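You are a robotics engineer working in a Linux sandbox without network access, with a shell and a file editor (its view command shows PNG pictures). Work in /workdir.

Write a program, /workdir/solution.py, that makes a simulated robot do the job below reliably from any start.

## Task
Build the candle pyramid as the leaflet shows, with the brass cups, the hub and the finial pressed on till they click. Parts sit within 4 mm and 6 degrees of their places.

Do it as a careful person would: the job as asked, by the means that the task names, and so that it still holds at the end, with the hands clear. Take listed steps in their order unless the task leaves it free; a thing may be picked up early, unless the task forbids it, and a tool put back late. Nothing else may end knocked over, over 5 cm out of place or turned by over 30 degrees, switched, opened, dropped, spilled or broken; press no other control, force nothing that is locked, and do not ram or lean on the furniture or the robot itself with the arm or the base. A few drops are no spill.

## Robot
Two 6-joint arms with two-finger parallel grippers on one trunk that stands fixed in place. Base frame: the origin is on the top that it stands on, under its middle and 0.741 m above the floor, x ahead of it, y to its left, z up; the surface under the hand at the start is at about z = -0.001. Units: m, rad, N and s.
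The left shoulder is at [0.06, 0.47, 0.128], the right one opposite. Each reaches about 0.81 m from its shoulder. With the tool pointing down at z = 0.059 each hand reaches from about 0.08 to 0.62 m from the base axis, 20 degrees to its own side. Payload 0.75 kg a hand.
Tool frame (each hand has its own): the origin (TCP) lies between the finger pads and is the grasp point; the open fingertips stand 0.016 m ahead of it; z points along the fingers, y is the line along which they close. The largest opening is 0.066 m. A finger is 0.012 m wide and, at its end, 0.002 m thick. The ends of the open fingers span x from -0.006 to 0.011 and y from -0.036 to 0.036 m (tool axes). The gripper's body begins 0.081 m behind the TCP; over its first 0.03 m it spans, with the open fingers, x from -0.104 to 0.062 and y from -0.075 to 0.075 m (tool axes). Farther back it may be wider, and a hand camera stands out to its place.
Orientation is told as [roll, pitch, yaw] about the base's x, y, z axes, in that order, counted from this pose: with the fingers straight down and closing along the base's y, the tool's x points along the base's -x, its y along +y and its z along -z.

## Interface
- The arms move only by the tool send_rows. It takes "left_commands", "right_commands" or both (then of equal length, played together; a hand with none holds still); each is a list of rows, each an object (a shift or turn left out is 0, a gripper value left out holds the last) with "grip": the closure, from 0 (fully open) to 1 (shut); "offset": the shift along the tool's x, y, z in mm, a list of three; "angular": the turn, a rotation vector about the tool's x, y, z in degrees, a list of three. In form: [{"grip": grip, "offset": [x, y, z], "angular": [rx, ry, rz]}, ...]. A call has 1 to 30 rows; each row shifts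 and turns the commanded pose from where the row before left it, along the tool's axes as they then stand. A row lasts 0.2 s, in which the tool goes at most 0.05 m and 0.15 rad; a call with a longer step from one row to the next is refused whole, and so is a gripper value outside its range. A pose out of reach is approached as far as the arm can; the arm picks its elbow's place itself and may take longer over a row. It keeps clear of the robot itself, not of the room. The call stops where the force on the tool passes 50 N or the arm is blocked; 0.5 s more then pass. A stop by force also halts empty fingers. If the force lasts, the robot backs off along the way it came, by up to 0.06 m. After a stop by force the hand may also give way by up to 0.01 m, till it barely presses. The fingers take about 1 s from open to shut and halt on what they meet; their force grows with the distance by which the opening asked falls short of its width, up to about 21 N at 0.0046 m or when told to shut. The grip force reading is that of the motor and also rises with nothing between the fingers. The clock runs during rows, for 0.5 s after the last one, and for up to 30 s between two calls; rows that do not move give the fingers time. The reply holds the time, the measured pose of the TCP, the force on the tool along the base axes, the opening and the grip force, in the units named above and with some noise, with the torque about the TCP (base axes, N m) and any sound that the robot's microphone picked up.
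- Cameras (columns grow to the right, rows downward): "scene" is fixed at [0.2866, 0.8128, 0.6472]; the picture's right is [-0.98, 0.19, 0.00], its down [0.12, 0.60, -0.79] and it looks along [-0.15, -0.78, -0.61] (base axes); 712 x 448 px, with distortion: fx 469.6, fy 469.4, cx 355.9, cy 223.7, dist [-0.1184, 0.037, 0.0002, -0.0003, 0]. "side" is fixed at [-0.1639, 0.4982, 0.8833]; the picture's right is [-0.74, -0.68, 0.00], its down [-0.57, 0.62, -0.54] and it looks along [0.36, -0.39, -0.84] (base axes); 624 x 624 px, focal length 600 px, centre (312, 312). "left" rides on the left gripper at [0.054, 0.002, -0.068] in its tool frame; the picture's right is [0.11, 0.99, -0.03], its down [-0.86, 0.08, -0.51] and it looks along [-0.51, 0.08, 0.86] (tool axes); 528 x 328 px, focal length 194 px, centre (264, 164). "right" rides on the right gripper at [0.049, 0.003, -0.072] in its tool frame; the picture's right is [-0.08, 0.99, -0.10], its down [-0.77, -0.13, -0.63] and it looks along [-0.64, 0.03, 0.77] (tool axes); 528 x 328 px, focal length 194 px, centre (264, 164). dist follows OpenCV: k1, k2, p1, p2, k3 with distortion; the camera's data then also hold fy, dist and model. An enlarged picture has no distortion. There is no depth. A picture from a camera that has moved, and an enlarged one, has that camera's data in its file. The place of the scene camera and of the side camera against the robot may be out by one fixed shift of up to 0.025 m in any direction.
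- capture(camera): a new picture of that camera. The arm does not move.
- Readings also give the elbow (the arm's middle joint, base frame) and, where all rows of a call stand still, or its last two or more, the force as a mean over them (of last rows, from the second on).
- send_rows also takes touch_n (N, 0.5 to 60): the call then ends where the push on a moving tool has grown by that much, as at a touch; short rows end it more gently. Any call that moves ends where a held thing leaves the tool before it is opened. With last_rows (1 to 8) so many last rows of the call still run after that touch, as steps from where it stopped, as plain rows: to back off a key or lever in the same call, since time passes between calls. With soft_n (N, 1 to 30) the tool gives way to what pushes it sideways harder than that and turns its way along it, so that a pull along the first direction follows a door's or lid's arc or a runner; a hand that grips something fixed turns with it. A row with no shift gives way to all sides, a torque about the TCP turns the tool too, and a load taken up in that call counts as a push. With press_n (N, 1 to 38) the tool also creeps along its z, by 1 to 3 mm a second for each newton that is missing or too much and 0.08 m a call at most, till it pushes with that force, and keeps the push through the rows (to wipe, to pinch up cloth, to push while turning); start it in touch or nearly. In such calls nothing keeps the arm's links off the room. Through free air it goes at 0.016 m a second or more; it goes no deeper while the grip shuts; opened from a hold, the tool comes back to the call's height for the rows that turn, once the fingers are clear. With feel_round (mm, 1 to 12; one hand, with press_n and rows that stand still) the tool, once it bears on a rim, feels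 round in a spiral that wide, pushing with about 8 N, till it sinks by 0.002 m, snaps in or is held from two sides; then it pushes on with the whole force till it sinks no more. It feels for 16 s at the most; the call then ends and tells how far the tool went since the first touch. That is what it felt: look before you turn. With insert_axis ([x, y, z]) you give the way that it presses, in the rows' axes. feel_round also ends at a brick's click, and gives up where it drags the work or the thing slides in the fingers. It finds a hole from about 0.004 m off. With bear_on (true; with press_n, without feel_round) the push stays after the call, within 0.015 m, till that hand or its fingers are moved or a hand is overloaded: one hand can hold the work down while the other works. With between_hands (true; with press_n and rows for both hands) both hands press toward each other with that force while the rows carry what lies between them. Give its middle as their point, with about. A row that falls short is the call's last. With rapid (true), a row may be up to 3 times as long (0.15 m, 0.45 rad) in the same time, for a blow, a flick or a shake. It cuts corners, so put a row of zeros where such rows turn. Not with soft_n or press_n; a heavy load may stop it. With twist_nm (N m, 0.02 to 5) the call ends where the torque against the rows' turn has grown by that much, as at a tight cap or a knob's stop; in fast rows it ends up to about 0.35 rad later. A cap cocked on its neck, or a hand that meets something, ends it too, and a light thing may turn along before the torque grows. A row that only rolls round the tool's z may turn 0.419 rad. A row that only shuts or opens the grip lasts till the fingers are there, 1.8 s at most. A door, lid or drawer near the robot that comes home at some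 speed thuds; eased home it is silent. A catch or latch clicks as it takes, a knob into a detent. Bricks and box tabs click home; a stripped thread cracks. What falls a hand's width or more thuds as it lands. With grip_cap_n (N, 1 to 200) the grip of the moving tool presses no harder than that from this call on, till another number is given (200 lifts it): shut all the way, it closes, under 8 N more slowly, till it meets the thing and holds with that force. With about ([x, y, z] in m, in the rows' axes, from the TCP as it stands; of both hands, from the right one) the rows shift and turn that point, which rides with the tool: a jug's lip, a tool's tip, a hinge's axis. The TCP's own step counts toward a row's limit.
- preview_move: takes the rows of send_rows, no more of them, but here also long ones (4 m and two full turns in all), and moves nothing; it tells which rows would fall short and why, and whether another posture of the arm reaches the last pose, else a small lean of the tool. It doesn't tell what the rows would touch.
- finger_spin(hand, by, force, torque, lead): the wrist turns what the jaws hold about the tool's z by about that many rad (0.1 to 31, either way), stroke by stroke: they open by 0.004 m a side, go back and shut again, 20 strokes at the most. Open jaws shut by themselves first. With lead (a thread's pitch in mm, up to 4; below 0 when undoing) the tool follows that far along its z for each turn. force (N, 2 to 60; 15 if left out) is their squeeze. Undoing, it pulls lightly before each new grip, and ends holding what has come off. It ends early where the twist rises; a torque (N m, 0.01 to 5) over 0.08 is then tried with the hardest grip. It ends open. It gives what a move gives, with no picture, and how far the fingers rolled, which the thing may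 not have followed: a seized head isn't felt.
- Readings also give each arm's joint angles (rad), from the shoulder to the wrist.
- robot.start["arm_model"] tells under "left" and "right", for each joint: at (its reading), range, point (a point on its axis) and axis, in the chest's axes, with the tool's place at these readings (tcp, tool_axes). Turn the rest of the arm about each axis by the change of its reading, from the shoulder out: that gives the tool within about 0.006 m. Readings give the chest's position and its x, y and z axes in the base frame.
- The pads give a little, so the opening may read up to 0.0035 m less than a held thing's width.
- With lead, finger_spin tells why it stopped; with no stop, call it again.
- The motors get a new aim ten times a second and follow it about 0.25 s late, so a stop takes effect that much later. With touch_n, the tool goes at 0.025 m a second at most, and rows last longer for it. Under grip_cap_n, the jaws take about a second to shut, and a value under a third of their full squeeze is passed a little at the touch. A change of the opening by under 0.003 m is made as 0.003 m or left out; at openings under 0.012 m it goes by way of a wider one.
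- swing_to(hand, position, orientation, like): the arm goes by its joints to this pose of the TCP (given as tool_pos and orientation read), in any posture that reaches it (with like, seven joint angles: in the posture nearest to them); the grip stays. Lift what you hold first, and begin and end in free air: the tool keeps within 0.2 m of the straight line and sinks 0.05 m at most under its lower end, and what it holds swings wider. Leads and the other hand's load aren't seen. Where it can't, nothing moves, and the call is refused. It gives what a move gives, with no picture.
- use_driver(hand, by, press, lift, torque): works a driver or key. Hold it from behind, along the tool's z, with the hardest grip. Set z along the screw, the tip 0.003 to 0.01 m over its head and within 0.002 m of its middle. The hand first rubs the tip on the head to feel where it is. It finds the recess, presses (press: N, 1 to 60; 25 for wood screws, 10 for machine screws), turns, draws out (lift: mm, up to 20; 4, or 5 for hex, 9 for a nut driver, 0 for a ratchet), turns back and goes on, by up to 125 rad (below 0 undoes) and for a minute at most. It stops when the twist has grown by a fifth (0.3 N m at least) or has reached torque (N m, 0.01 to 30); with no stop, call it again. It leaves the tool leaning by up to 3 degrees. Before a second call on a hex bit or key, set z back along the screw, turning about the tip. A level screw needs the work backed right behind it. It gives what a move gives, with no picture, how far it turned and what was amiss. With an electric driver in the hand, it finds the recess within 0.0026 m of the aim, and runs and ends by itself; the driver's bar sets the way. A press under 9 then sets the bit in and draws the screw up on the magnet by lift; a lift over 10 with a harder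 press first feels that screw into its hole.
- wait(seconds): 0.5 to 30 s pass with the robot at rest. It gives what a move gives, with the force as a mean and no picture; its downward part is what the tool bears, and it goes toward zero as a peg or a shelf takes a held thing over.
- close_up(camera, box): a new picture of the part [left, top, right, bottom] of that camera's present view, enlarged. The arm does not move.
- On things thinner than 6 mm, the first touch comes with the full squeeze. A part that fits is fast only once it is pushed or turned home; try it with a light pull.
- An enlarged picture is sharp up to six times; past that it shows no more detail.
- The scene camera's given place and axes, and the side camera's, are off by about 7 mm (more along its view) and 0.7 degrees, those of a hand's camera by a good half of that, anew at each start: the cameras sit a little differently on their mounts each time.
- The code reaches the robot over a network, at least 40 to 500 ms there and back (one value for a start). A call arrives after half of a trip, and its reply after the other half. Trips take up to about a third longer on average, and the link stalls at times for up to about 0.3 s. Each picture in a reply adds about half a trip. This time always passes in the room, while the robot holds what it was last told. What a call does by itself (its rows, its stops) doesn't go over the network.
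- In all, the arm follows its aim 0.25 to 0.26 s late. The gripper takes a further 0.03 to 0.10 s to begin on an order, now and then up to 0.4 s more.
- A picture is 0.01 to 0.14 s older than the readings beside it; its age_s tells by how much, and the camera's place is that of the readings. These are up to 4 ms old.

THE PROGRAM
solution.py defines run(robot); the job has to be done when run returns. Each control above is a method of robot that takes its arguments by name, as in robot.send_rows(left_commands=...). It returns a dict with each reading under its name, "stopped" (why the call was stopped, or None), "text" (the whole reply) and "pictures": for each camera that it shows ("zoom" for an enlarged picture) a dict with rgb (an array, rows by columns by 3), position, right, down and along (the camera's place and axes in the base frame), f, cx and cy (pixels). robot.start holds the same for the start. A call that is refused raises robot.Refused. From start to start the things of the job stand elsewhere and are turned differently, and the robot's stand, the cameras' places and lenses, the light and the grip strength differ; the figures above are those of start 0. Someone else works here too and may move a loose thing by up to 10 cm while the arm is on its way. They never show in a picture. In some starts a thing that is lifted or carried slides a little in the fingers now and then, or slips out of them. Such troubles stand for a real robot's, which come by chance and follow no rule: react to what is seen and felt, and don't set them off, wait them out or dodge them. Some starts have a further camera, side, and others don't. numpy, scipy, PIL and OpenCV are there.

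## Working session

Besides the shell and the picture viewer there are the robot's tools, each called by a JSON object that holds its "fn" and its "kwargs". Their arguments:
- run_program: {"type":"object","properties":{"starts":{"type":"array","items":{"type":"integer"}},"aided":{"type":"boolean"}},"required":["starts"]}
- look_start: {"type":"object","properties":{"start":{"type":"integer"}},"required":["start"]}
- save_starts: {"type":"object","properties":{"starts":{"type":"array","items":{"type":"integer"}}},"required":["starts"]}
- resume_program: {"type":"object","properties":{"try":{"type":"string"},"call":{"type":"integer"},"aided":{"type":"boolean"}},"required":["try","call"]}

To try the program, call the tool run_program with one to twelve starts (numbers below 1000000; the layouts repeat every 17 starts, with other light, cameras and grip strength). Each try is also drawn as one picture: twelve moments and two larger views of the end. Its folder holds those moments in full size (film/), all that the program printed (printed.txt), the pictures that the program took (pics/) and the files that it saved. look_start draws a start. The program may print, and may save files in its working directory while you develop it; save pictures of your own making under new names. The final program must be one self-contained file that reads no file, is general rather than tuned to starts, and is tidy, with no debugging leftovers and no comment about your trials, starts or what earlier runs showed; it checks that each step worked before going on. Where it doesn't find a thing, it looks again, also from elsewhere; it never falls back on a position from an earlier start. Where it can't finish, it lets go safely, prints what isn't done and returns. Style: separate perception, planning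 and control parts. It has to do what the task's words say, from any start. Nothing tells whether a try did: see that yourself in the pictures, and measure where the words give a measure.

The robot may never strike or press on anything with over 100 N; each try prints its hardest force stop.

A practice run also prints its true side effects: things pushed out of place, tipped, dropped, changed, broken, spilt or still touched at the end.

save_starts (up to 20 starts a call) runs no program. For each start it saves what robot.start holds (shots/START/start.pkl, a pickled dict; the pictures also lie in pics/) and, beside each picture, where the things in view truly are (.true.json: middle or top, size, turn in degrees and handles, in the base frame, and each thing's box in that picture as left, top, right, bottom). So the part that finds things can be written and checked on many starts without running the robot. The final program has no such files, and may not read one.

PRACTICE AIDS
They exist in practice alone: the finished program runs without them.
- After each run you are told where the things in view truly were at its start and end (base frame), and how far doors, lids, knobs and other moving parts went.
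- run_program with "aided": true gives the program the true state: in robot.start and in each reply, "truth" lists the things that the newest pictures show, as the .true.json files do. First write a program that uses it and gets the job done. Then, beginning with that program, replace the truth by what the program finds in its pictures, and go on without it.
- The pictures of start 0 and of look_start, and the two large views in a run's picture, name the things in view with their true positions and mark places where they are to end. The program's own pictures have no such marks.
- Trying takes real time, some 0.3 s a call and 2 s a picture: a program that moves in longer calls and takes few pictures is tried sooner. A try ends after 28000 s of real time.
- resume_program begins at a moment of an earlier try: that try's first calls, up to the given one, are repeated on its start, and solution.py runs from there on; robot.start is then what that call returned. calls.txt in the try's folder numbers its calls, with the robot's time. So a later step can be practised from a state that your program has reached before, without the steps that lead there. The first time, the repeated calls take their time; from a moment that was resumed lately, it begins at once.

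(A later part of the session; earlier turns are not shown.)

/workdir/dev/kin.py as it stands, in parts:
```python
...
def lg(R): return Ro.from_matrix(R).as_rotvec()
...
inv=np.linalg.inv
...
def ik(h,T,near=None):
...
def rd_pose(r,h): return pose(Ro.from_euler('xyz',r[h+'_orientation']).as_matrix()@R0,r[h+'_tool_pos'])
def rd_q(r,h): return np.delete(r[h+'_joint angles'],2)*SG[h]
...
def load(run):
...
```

View /workdir/view/a.png

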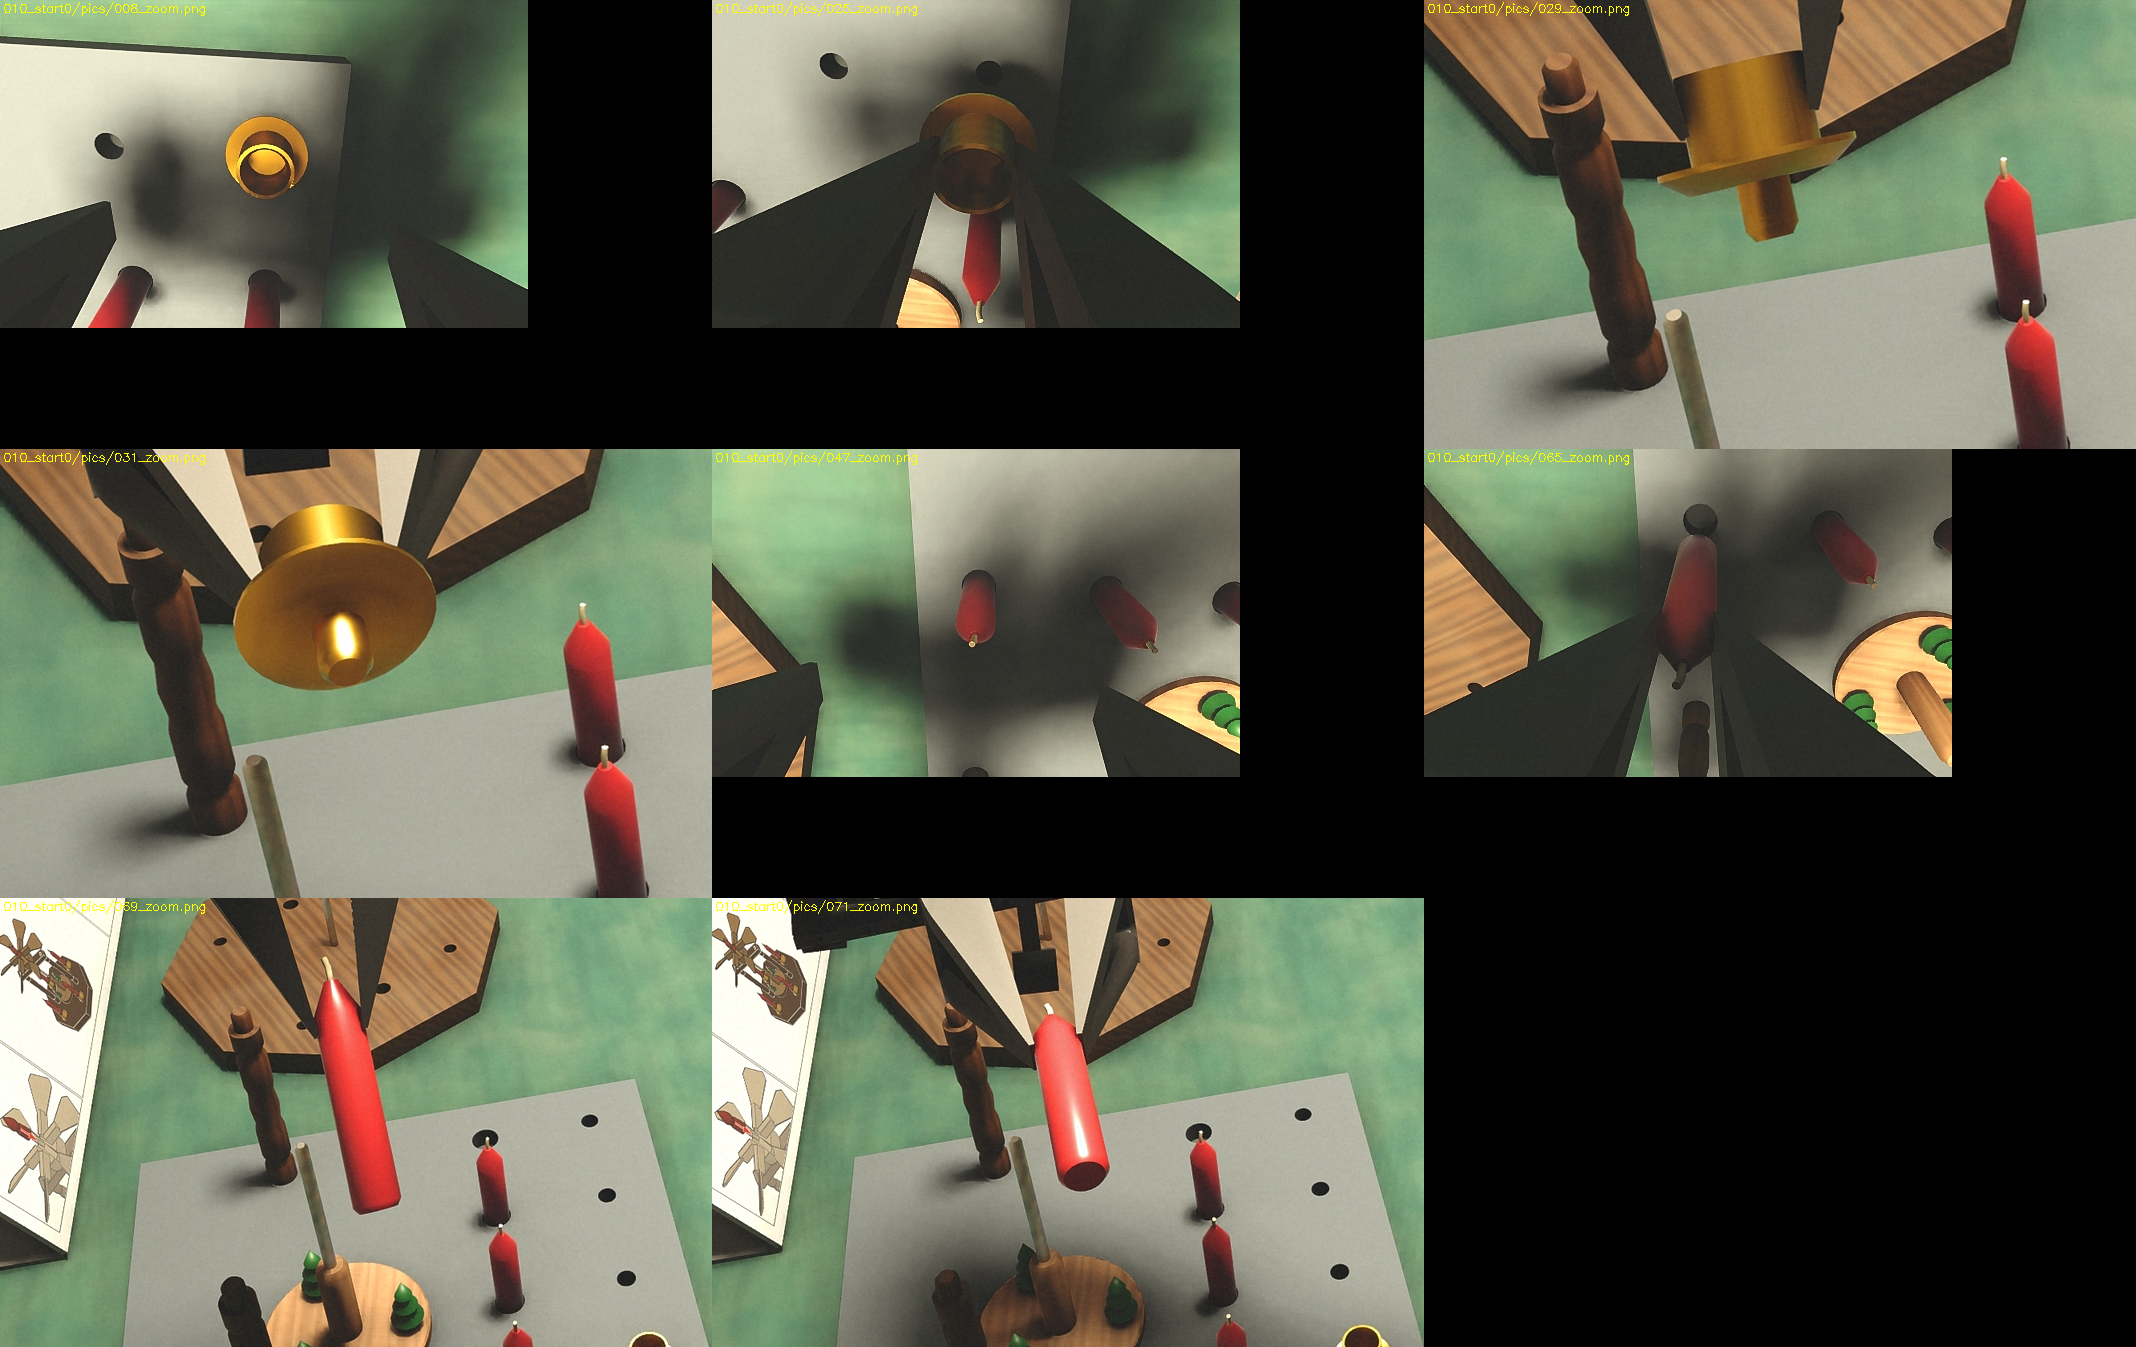

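View /workdir/view/b.png

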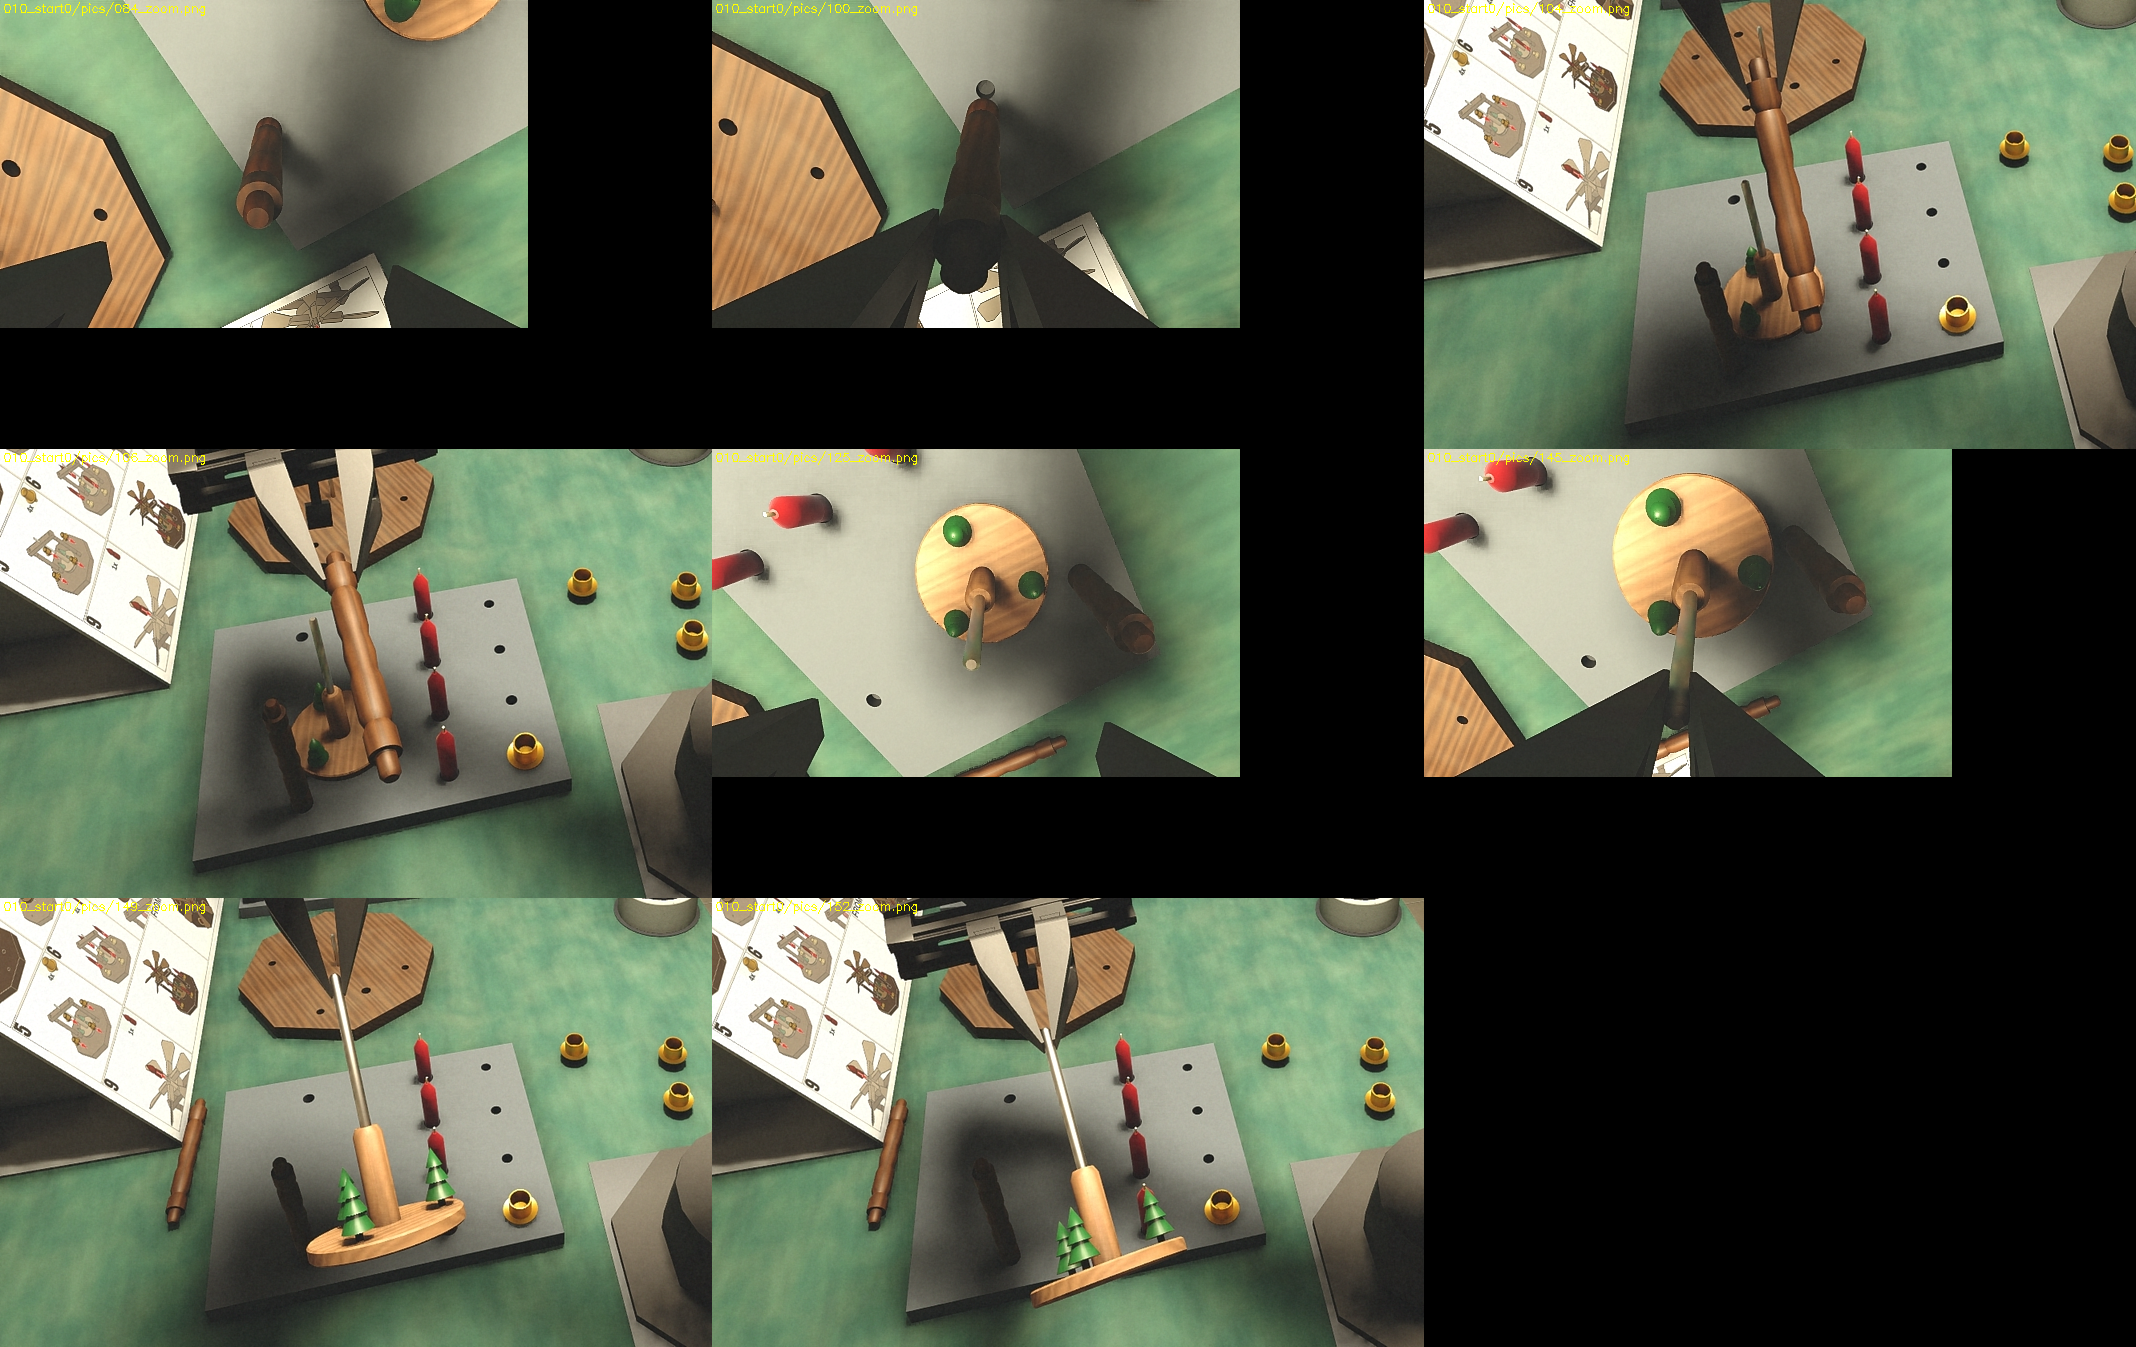

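View /workdir/view/c.png

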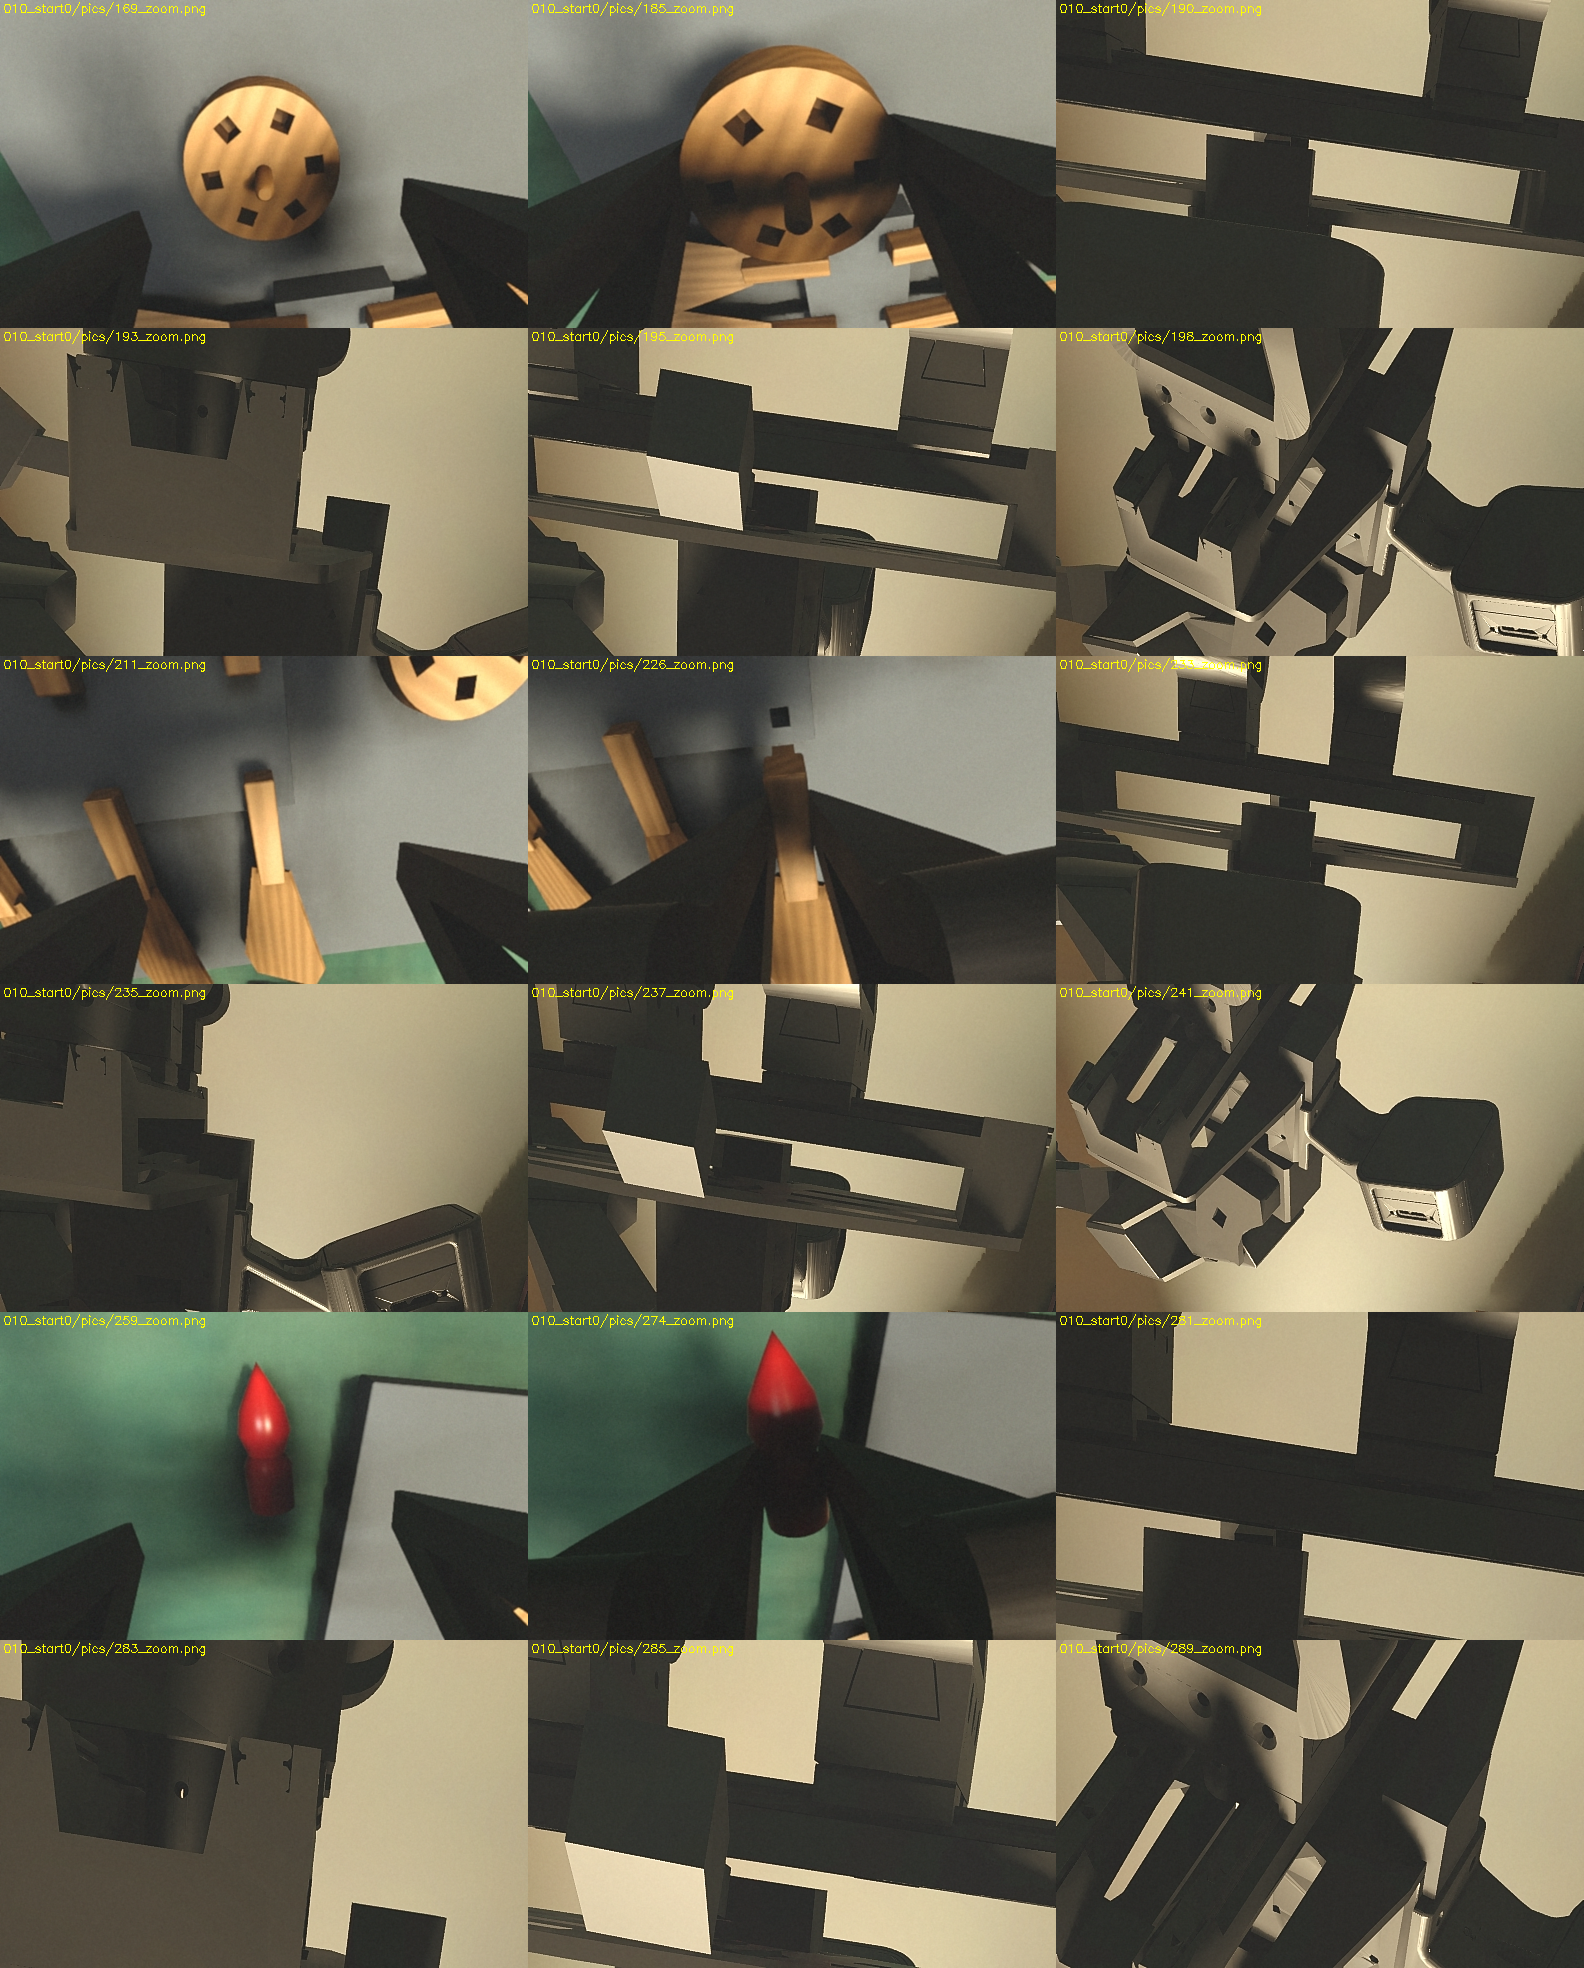

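```bash
cd /workdir/dev && python3 -c "
import kin
L=kin.load('../runs/010_start0')
for i,(n,k,r) in enumerate(L):
    if 'touch_n' in k:
        print(i,n,{a:(b if not isinstance(b,list) else len(b)) for a,b in k.items()},repr(r['stopped']));print(r['text'][:1500]);print({a:b for a,b in r.items() if a not in('text',)});print('-----')
" | head -90
```

```text
58 send_rows {'left_commands': 7, 'touch_n': 8} None
t: 54.9
left_tool_pos: [0.239, 0.4063, 0.0423]
left_orientation: [-0.063, -0.014, 0.077]
left_contact_force: [-0.7, 0.7, 6.3]
left_torque: [0.05, 0.03, -0.05]
left_finger_gap: 0.0177
left_gripper_force: 20.7
left_joint angles: [0.284, -0.365, 0.0, 2.611, 0.072, 0.862, 0.314]
left_elbow: [0.011, 0.484, 0.4301]
right_tool_pos: [0.3011, -0.3987, 0.2756]
right_orientation: [-0.005, 0.015, -0.002]
right_contact_force: [1.9, 0.7, 1.8]
right_torque: [-0.01, 0.05, -0.06]
right_finger_gap: 0.066
right_gripper_force: 0.1
right_joint angles: [0.286, -0.333, 0.0, 1.756, 0.0, 1.737, 0.288]
right_elbow: [0.0201, -0.4819, 0.4309]
left joints allow a turn about the tool's z of: [3.316, -2.618]
chest position: [-0.0, 0.0, 0.1281]
chest axes: [[1.0, 0.0, 0.0], [0.0, 1.0, 0.0001], [0.0, -0.0001, 1.0]]
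{'stopped': None, 't': 54.9, 'left_tool_pos': [0.239, 0.4063, 0.0423], 'left_orientation': [-0.063, -0.014, 0.077], 'left_contact_force': [-0.7, 0.7, 6.3], 'left_torque': [0.05, 0.03, -0.05], 'left_finger_gap': 0.0177, 'left_gripper_force': 20.7, 'left_joint angles': [0.284, -0.365, 0.0, 2.611, 0.072, 0.862, 0.314], 'left_elbow': [0.011, 0.484, 0.4301], 'right_tool_pos': [0.3011, -0.3987, 0.2756], 'right_orientation': [-0.005, 0.015, -0.002], 'right_contact_force': [1.9, 0.7, 1.8], 'right_torque': [-0.01, 0.05, -0.06], 'right_finger_gap': 0.066, 'right_gripper_force': 0.1, 'right_joint angles': [0.286, -0.333, 0.0, 1.756, 0.0, 1.737, 0.288], 'right_elbow': [0.0201, -0.4819, 0.4309], "left joints allow a turn about the tool's z of": [3.316, -2.618], 'chest position': [-0.0, 0.0, 0.1281], 'chest axes': [[1.0, 0.0, 0.0], [0.0, 1.0, 0.0001], [0.0, -0.0001, 1.0]], 'pictures': {}}
-----
115 send_rows {'left_commands': 7, 'touch_n': 8} None
t: 110.9
left_tool_pos: [0.3055, 0.241, 0.0736]
left_orientation: [-0.072, 0.009, 0.075]
left_contact_force: [0.2, 0.6, 5.0]
left_torque: [0.07, 0.11, -0.05]
left_finger_gap: 0.0122
left_gripper_force: 21.3
left_joint angles: [0.717, 0.031, 0.0, 2.077, 0.068, 0.991, 0.756]
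left_elbow: [0.1121, 0.425, 0.4262]
right_tool_pos: [0.3011, -0.3987, 0.2756]
right_orientation: [-0.005, 0.015, -0.002]
right_contact_force: [1.7, 1.3, 1.4]
right_torque: [-0.03, 0.02, -0.04]
right_finger_gap: 0.066
right_gripper_force: 0.0
right_joint angles: [0.286, -0.333, 0.0, 1.756, 0.0, 1.737, 0.288]
right_elbow: [0.0201, -0.4819, 0.4309]
left joints allow a turn about the tool's z of: [3.665, -2.269]
chest position: [-0.0, 0.0, 0.1281]
chest axes: [[1.0, 0.0, 0.0], [0.0, 1.0, 0.0], [0.0, 0.0, 1.0]]
{'stopped': None, 't': 110.9, 'left_tool_pos': [0.3055, 0.241, 0.0736], 'left_orientation': [-0.072, 0.009, 0.075], 'left_contact_force': [0.2, 0.6, 5.0], 'left_torque': [0.07, 0.11, -0.05], 'left_finger_gap': 0.0122, 'left_gripper_force': 21.3, 'left_joint angles': [0.717, 0.031, 0.0, 2.077, 0.068, 0.991, 0.756], 'left_elbow': [0.1121, 0.425, 0.4262], 'right_tool_pos': [0.3011, -0.3987, 0.2756], 'right_orientation': [-0.005, 0.015, -0.002], 'right_contact_force': [1.7, 1.3, 1.4], 'right_torque': [-0.03, 0.02, -0.04], 'right_finger_gap': 0.066, 'right_gripper_force': 0.0, 'right_joint angles': [0.286, -0.333, 0.0, 1.756, 0.0, 1.737, 0.288], 'right_elbow': [0.0201, -0.4819, 0.4309], "left joints allow a turn about the tool's z of": [3.665, -2.269], 'chest position': [-0.0, 0.0, 0.1281], 'chest axes': [[1.0, 0.0, 0.0], [0.0, 1.0, 0.0], [0.0, 0.0, 1.0]], 'pictures': {}}
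-----
181 send_rows {'left_commands': 23, 'touch_n': 8} None
t: 179.1
left_tool_pos: [0.4281, 0.2356, 0.1872]
left_orientation: [-0.208, -0.15, -0.488]
left_contact_force: [0.5, 0.1, 0.9]
left_torque: [-0.01, 0.06, -0.05]
left_finger_gap: 0.0143
left_gripper_force: 21.2
left_joint angles: [0.471, 0.164, 0.0, 1.52, 0.216, 1.319, -0.073]
left_elbow: [0.156, 0.4212, 0.4139]
right_tool_pos: [0.301, -0.3988, 0.2756]
right_orientation: [-0.005, 0.017, -0.002]
right_contact_force: [1.7, 1.0, 1.2]
right_torque: [-0.02, 0.03, -0.02]
right_finger_gap: 0.066
right_gripper_force: 0.0
right_joint angles: [0.286, -0.333, 0.0, 1.756, 0.0, 1.737, 0.288]
right_elbow: [0.0201, -0.4819, 0.4309]
left joints allow a turn about the tool's z of: [2.967, -3.142]
chest position: [-0.0, 0.0, 0.1281]
chest axes: [[1.0, 0.0, 0.0], [0.0, 1.0, 0.0], [0.0, 0.0, 1.0]]
{'stopped': None, 't': 179.1, 'left_tool_pos': [0.4281, 0.2356, 0.1872], 'left_orientation': [-0.208, -0.15, -0.488], 'left_contact_force': [0.5, 0.1, 0.9], 'left_torque': [-0.01, 0.06, -0.05], 'left_finger_gap': 0.0143, 'left_gripper_force': 21.2, 'left_joint angles': [0.471, 0.164, 0.0, 1.52, 0.216, 1.319, -0.073], 'left_elbow': [0.156, 0.4212, 0.4139], 'right_tool_pos': [0.301, -0.3988, 0.2756], 'right_orientation': [-0.005, 0.017, -0.002], 'right_contact_force': [1.7, 1.0, 1.2], 'right_torque': [-0.02, 0.03, -0.02], 'right_finger_gap': 0.066, 'right_gripper_force': 0.0, 'right_joint angles': [0.286, -0.333, 0.0, 1.756, 0.0, 1.737, 0.288], 'right_elbow': [0.0201, -0.4819, 0.4309], "left joints allow a turn about the tool's z of": [2.967, -3.142], 'chest position': [-0.0, 0.0, 0.1281], 'chest axes': [[1.0, 0.0, 0.0], [0.0, 1.0, 0.0], [0.0, 0.0, 1.0]], 'pictures': {}}
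-----
256 send_rows {'left_commands': 19, 'touch_n': 8} None
t: 249.0
left_tool_pos: [0.3898, 0.3491, 0.1984]
left_orientation: [-0.244, -0.194, -0.475]
left_contact_force: [0.6, 0.5, 1.2]
left_torque: [0.01, -0.03, 0.0]
left_finger_gap: 0.0048
left_gripper_force: 21.1
left_joint angles: [0.188, -0.105, 0.0, 1.824, 0.298, 1.319, -0.37]
left_elbow: [0.087, 0.4647, 0.4329]
right_tool_pos: [0.301, -0.3988, 0.2755]
right_orientation: [-0.005, 0.017, -0.002]
right_contact_force: [2.5, 1.4, 1.0]
right_torque: [-0.03, 0.02, -0.02]
right_finger_gap: 0.066
right_gripper_force: 0.1
right_joint angles: [0.286, -0.333, 0.0, 1.756, 0.0, 1.737, 0.288]
right_elbow: [0.0201, -0.4819, 0.4309]
left joints allow a turn about the tool's z of: [2.618, -3.316]
chest position: [-0.0, 0.0, 0.1281]
chest axes: [[1.0, 0.0, 0.0], [0.0, 1.0, 0.0], [0.0, 0.0, 1.0]]
```

```bash
cd /workdir/dev && python3 -c "
import kin,numpy as np
L=kin.load('../runs/010_start0')
last=None
for i,(n,k,r) in enumerate(L):
    if 'left_tool_pos' in r: last=(n,k,r)
    if n=='note' and 'tag' in k: print(i,k['tag'])
    if n=='note' and 'cmd' in k:
        h=k['h'];T=kin.rd_pose(last[2],h);D=kin.inv(k['cmd'])@T
        e=np.linalg.norm(D[:3,3])*1000
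        if e>22 or last[2]['stopped'] or not last[2]['text'].startswith('t:'):
            print(i,last[0],h,len(last[1].get(h+'_commands',[])),round(e,1),kin.ik(h,k['cmd']),kin.rd_q(last[2],h),last[2]['stopped'],[l for l in last[2]['text'].split('\n') if not l.startswith(('t:','left_','right_','chest','left joints','right joints'))])
" | cut -c1-260 | head -70
```

```text
5 cup pre
39 cup held
43 cup show
64 candle pre
100 candle held
104 candle show
121 pillar pre
155 pillar held
159 pillar show
168 send_rows left 3 39.7 [-0.5196  0.2208  0.9973 -0.0689  1.8522  0.0367] [-0.412  0.216  0.89  -0.229  1.897  0.04 ] None []
170 send_rows left 20 46.4 [-0.5312  0.1853  1.5497 -0.0645  1.3512  0.0283] [-0.464  0.152  1.466 -0.218  1.382  0.077] None []
172 send_rows left 1 45.2 [-0.5312  0.1865  1.5548 -0.0646  1.3449  0.0283] [-0.466  0.155  1.471 -0.216  1.377  0.073] None []
174 send_rows left 1 45.2 [-0.5312  0.1865  1.5548 -0.0646  1.3449  0.0283] [-0.466  0.155  1.473 -0.216  1.377  0.073] None []
176 send_rows left 1 45.2 [-0.5312  0.1865  1.5548 -0.0646  1.3449  0.0283] [-0.466  0.155  1.473 -0.216  1.377  0.073] None []
178 send_rows left 1 45.2 [-0.5312  0.1865  1.5548 -0.0646  1.3449  0.0283] [-0.466  0.155  1.473 -0.216  1.377  0.073] None []
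180 send_rows left 1 45.2 [-0.5312  0.1865  1.5548 -0.0646  1.3449  0.0283] [-0.466  0.155  1.473 -0.216  1.377  0.073] None []
182 send_rows left 23 46.0 [-0.5316  0.1993  1.5984 -0.0646  1.2885  0.0285] [-0.471  0.164  1.52  -0.216  1.319  0.073] None []
184 send_rows left 2 45.0 [-0.5316  0.1993  1.5984 -0.0646  1.2885  0.0285] [-0.475  0.166  1.52  -0.213  1.319  0.068] None []
186 send_rows left 10 39.3 [-0.5284  0.182   1.1898 -0.0645  1.7023  0.0356] [-0.422  0.161  1.112 -0.223  1.733  0.059] None []
187 turntable pre
229 turntable held
233 turntable show
243 send_rows left 7 34.2 [-0.2815 -0.0657  1.2472 -0.0674  1.8741  0.274 ] [-0.052 -0.075  1.225 -0.319  1.899  0.353] None []
245 send_rows left 20 35.0 [-0.2946 -0.0852  1.8176 -0.063   1.3613  0.2646] [-0.182 -0.117  1.77  -0.29   1.388  0.361] None []
247 send_rows left 1 34.8 [-0.2946 -0.084   1.8231 -0.0631  1.3546  0.2647] [-0.182 -0.115  1.773 -0.288  1.381  0.361] None []
249 send_rows left 1 34.7 [-0.2946 -0.084   1.8231 -0.0631  1.3546  0.2647] [-0.182 -0.115  1.773 -0.288  1.381  0.361] None []
251 send_rows left 1 34.7 [-0.2946 -0.084   1.8231 -0.0631  1.3546  0.2647] [-0.182 -0.113  1.773 -0.288  1.381  0.361] None []
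253 send_rows left 1 34.7 [-0.2946 -0.084   1.8231 -0.0631  1.3546  0.2647] [-0.182 -0.113  1.773 -0.288  1.381  0.361] None []
255 send_rows left 1 34.7 [-0.2946 -0.084   1.8231 -0.0631  1.3546  0.2647] [-0.182 -0.113  1.773 -0.288  1.381  0.361] None []
257 send_rows left 19 36.4 [-0.2952 -0.0721  1.8711 -0.0632  1.2946  0.2646] [-0.188 -0.105  1.824 -0.298  1.319  0.37 ] None []
259 send_rows left 2 36.2 [-0.2952 -0.0721  1.8711 -0.0632  1.2946  0.2646] [-0.19  -0.105  1.824 -0.295  1.318  0.368] None []
261 send_rows left 8 28.8 [-0.2924 -0.0956  1.5454 -0.0629  1.6317  0.2643] [-0.115 -0.131  1.527 -0.302  1.649  0.356] None []
262 hub pre
296 hub held
300 hub show
304 send_rows left 22 114.3 [-0.8969 -0.0125  1.858  -1.6686  0.6736  1.7205] [-0.817 -0.101  1.74  -1.749  0.726  1.672] None []
320 send_rows left 7 39.2 [-0.5903 -0.2413  1.5388 -0.0649  1.7619 -0.6442] [-0.374 -0.288  1.494 -0.291  1.772 -0.534] None []
331 vane pre
365 vane held
369 vane show
374 send_rows left 5 113.5 [-0.897  -0.0123  1.8578 -1.6686  0.6734  1.7206] [-0.815 -0.098  1.738 -1.752  0.735  1.676] None []
390 send_rows left 7 40.6 [-0.5905 -0.2411  1.5387 -0.065   1.7619 -0.6443] [-0.372 -0.288  1.489 -0.293  1.777 -0.532] None []
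411 finial pre
447 finial held
451 finial show
456 send_rows left 5 113.6 [-0.8968 -0.0123  1.8577 -1.6683  0.6737  1.7204] [-0.819 -0.098  1.737 -1.747  0.724  1.67 ] None []
472 send_rows left 6 39.8 [-0.5906 -0.2413  1.5387 -0.0649  1.762  -0.6445] [-0.374 -0.286  1.491 -0.29   1.777 -0.529] None []
```

```bash
cd /workdir/dev && python3 -c "
import kin,numpy as np
L=kin.load('../runs/010_start0')
print({h:[j['range'] for j in L[0][2]['arm_model'][h]['joints']] if 'joints' in L[0][2]['arm_model'][h] else L[0][2]['arm_model'][h] for h in ('left','right')})
last=None
for i,(n,k,r) in enumerate(L):
    if 'left_tool_pos' in r: last=(n,k,r)
    if n=='note' and 'cmd' in k and (156<i<171 or 230<i<246 or 40<i<54 or 100<i<114):
        h=k['h'];T=kin.rd_pose(last[2],h);D=kin.inv(k['cmd'])@T
        e=np.linalg.norm(D[:3,3])*1000
        print(i,last[0],len(last[1].get(h+'_commands',[])),round(e,1),round(np.degrees(np.linalg.norm(kin.lg(D[:3,:3]))),1),kin.ik(h,k['cmd']),kin.rd_q(last[2],h),last[2]['t'])
" | cut -c1-900
```

```text
{'left': {'at': [0.92066, 0.40369, 0.0, 0.90792, 0.00157, 1.85441, 0.91473], 'range': [[-3.05433, 3.05433], [-1.81514, 1.22173], [0.0, 0.0], [0.03491, 3.10669], [-3.05433, 3.05433], [-1.8326, 2.19911], [-3.05433, 3.05433]], 'point': [[0.06, 0.47, -0.048], [0.06, 0.47, 0.0], [0.06, 0.47, 0.0], [0.1645, 0.3326, 0.2525], [0.2815, 0.1787, 0.3038], [0.34, 0.1018, 0.3294], [0.3383, 0.1037, 0.2247]], 'axis': [[0.0, 0.0, -1.0], [0.796, 0.6052, 0.0], [0.0, 0.0, 0.0], [0.796, 0.6052, 0.0], [-0.585, 0.7694, -0.2564], [0.7963, 0.6049, -0.0015], [0.016, -0.0185, 0.9997]], 'slides': [False, False, False, False, False, False, False], 'tcp': [0.3369, 0.1054, 0.1297], 'tool_axes': [[-0.9999, 0.0055, 0.0153], [0.0057, 0.9998, 0.0184], [-0.0152, 0.0185, -0.9997]]},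 'right': {'at': [0.89658, 0.24784, 0.0, 1.11544, 0.00017, 1.79943, 0.89012], 'range': [[-3.05433, 3.05433], [-1.81514, 1.22173], [0.0, 0.0], [0
42 send_rows 7 5.7 0.9 [-0.2687 -0.5483  1.8102 -0.0656  1.8295 -0.3132] [-0.267 -0.548  1.829 -0.065  1.826 -0.311] 30.3
45 send_rows 21 6.4 1.5 [-0.3127 -0.1623  1.4628  0.7382  2.0459 -1.7631] [-0.309 -0.162  1.484  0.726  2.044 -1.756] 35.3
48 send_rows 9 2.8 0.9 [-0.4869 -0.0454  1.8771  1.3227  2.16   -1.9253] [-0.482 -0.042  1.874  1.309  2.157 -1.922] 38.5
51 send_rows 23 7.3 1.5 [-0.2689 -0.5701  1.81   -0.0672  1.8255 -0.3129] [-0.276 -0.56   1.827 -0.061  1.826 -0.318] 44.5
53 send_rows 25 0.9 0.4 [-0.2868 -0.4205  2.5777 -0.0676  0.9468 -0.3198] [-0.293 -0.421  2.574 -0.065  0.953 -0.321] 50.4
103 send_rows 7 7.7 1.1 [-0.706  -0.0923  1.4021 -0.0682  1.768  -0.7544] [-0.71  -0.089  1.422 -0.068  1.763 -0.754] 90.4
106 send_rows 15 8.4 1.6 [-0.3321 -0.1738  1.4867  0.7452  2.0557 -1.7912] [-0.34  -0.159  1.492  0.737  2.051 -1.784] 94.3
109 send_rows 9 2.6 0.8 [-0.5103 -0.0135  1.8874  1.3014  2.179  -1.971 ] [-0.508 -0.01   1.887  1.288  2.176 -1.969] 97.5
112 send_rows 21 14.0 2.4 [-0.7151 -0.1143  1.4023 -0.0693  1.7636 -0.75  ] [-0.707 -0.094  1.424 -0.066  1.763 -0.752] 103.3
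158 send_rows 4 9.4 1.5 [-0.5191  0.2205  0.9978 -0.0684  1.8558  0.0305] [-0.524  0.223  1.023 -0.068  1.852  0.031] 143.9
161 send_rows 28 9.8 1.7 [-0.4286 -0.1264  1.5078  0.757   2.0894 -1.8938] [-0.436 -0.103  1.504  0.745  2.086 -1.888] 150.4
164 send_rows 7 8.4 10.8 [-0.5871  0.1194  1.9017  1.2077  2.2338 -2.1376] [-0.546  0.073  1.82   1.1    2.189 -2.079] 153.0
168 send_rows 3 39.7 9.3 [-0.5196  0.2208  0.9973 -0.0689  1.8522  0.0367] [-0.412  0.216  0.89  -0.229  1.897  0.04 ] 162.0
170 send_rows 20 46.4 10.3 [-0.5312  0.1853  1.5497 -0.0645  1.3512  0.0283] [-0.464  0.152  1.466 -0.218  1.382  0.077] 166.9
232 send_rows 4 8.6 1.3 [-0.2825 -0.0435  1.2468 -0.0673  1.8785  0.2665] [-0.286 -0.042  1.274 -0.063  1.871  0.267] 212.9
236 send_rows 2 7.2 1.3 [-0.4653 -0.1087  1.5115  0.7571  2.0992 -1.9251] [-0.461 -0.093  1.517  0.747  2.093 -1.918] 221.0
239 send_rows 7 10.9 14.4 [-0.6084  0.1647  1.8991  1.1755  2.2462 -2.1875] [-0.562  0.091  1.796  1.038  2.189 -2.115] 223.6
243 send_rows 7 34.2 13.2 [-0.2815 -0.0657  1.2472 -0.0674  1.8741  0.274 ] [-0.052 -0.075  1.225 -0.319  1.899  0.353] 233.2
245 send_rows 20 35.0 13.4 [-0.2946 -0.0852  1.8176 -0.063   1.3613  0.2646] [-0.182 -0.117  1.77  -0.29   1.388  0.361] 238.1
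```

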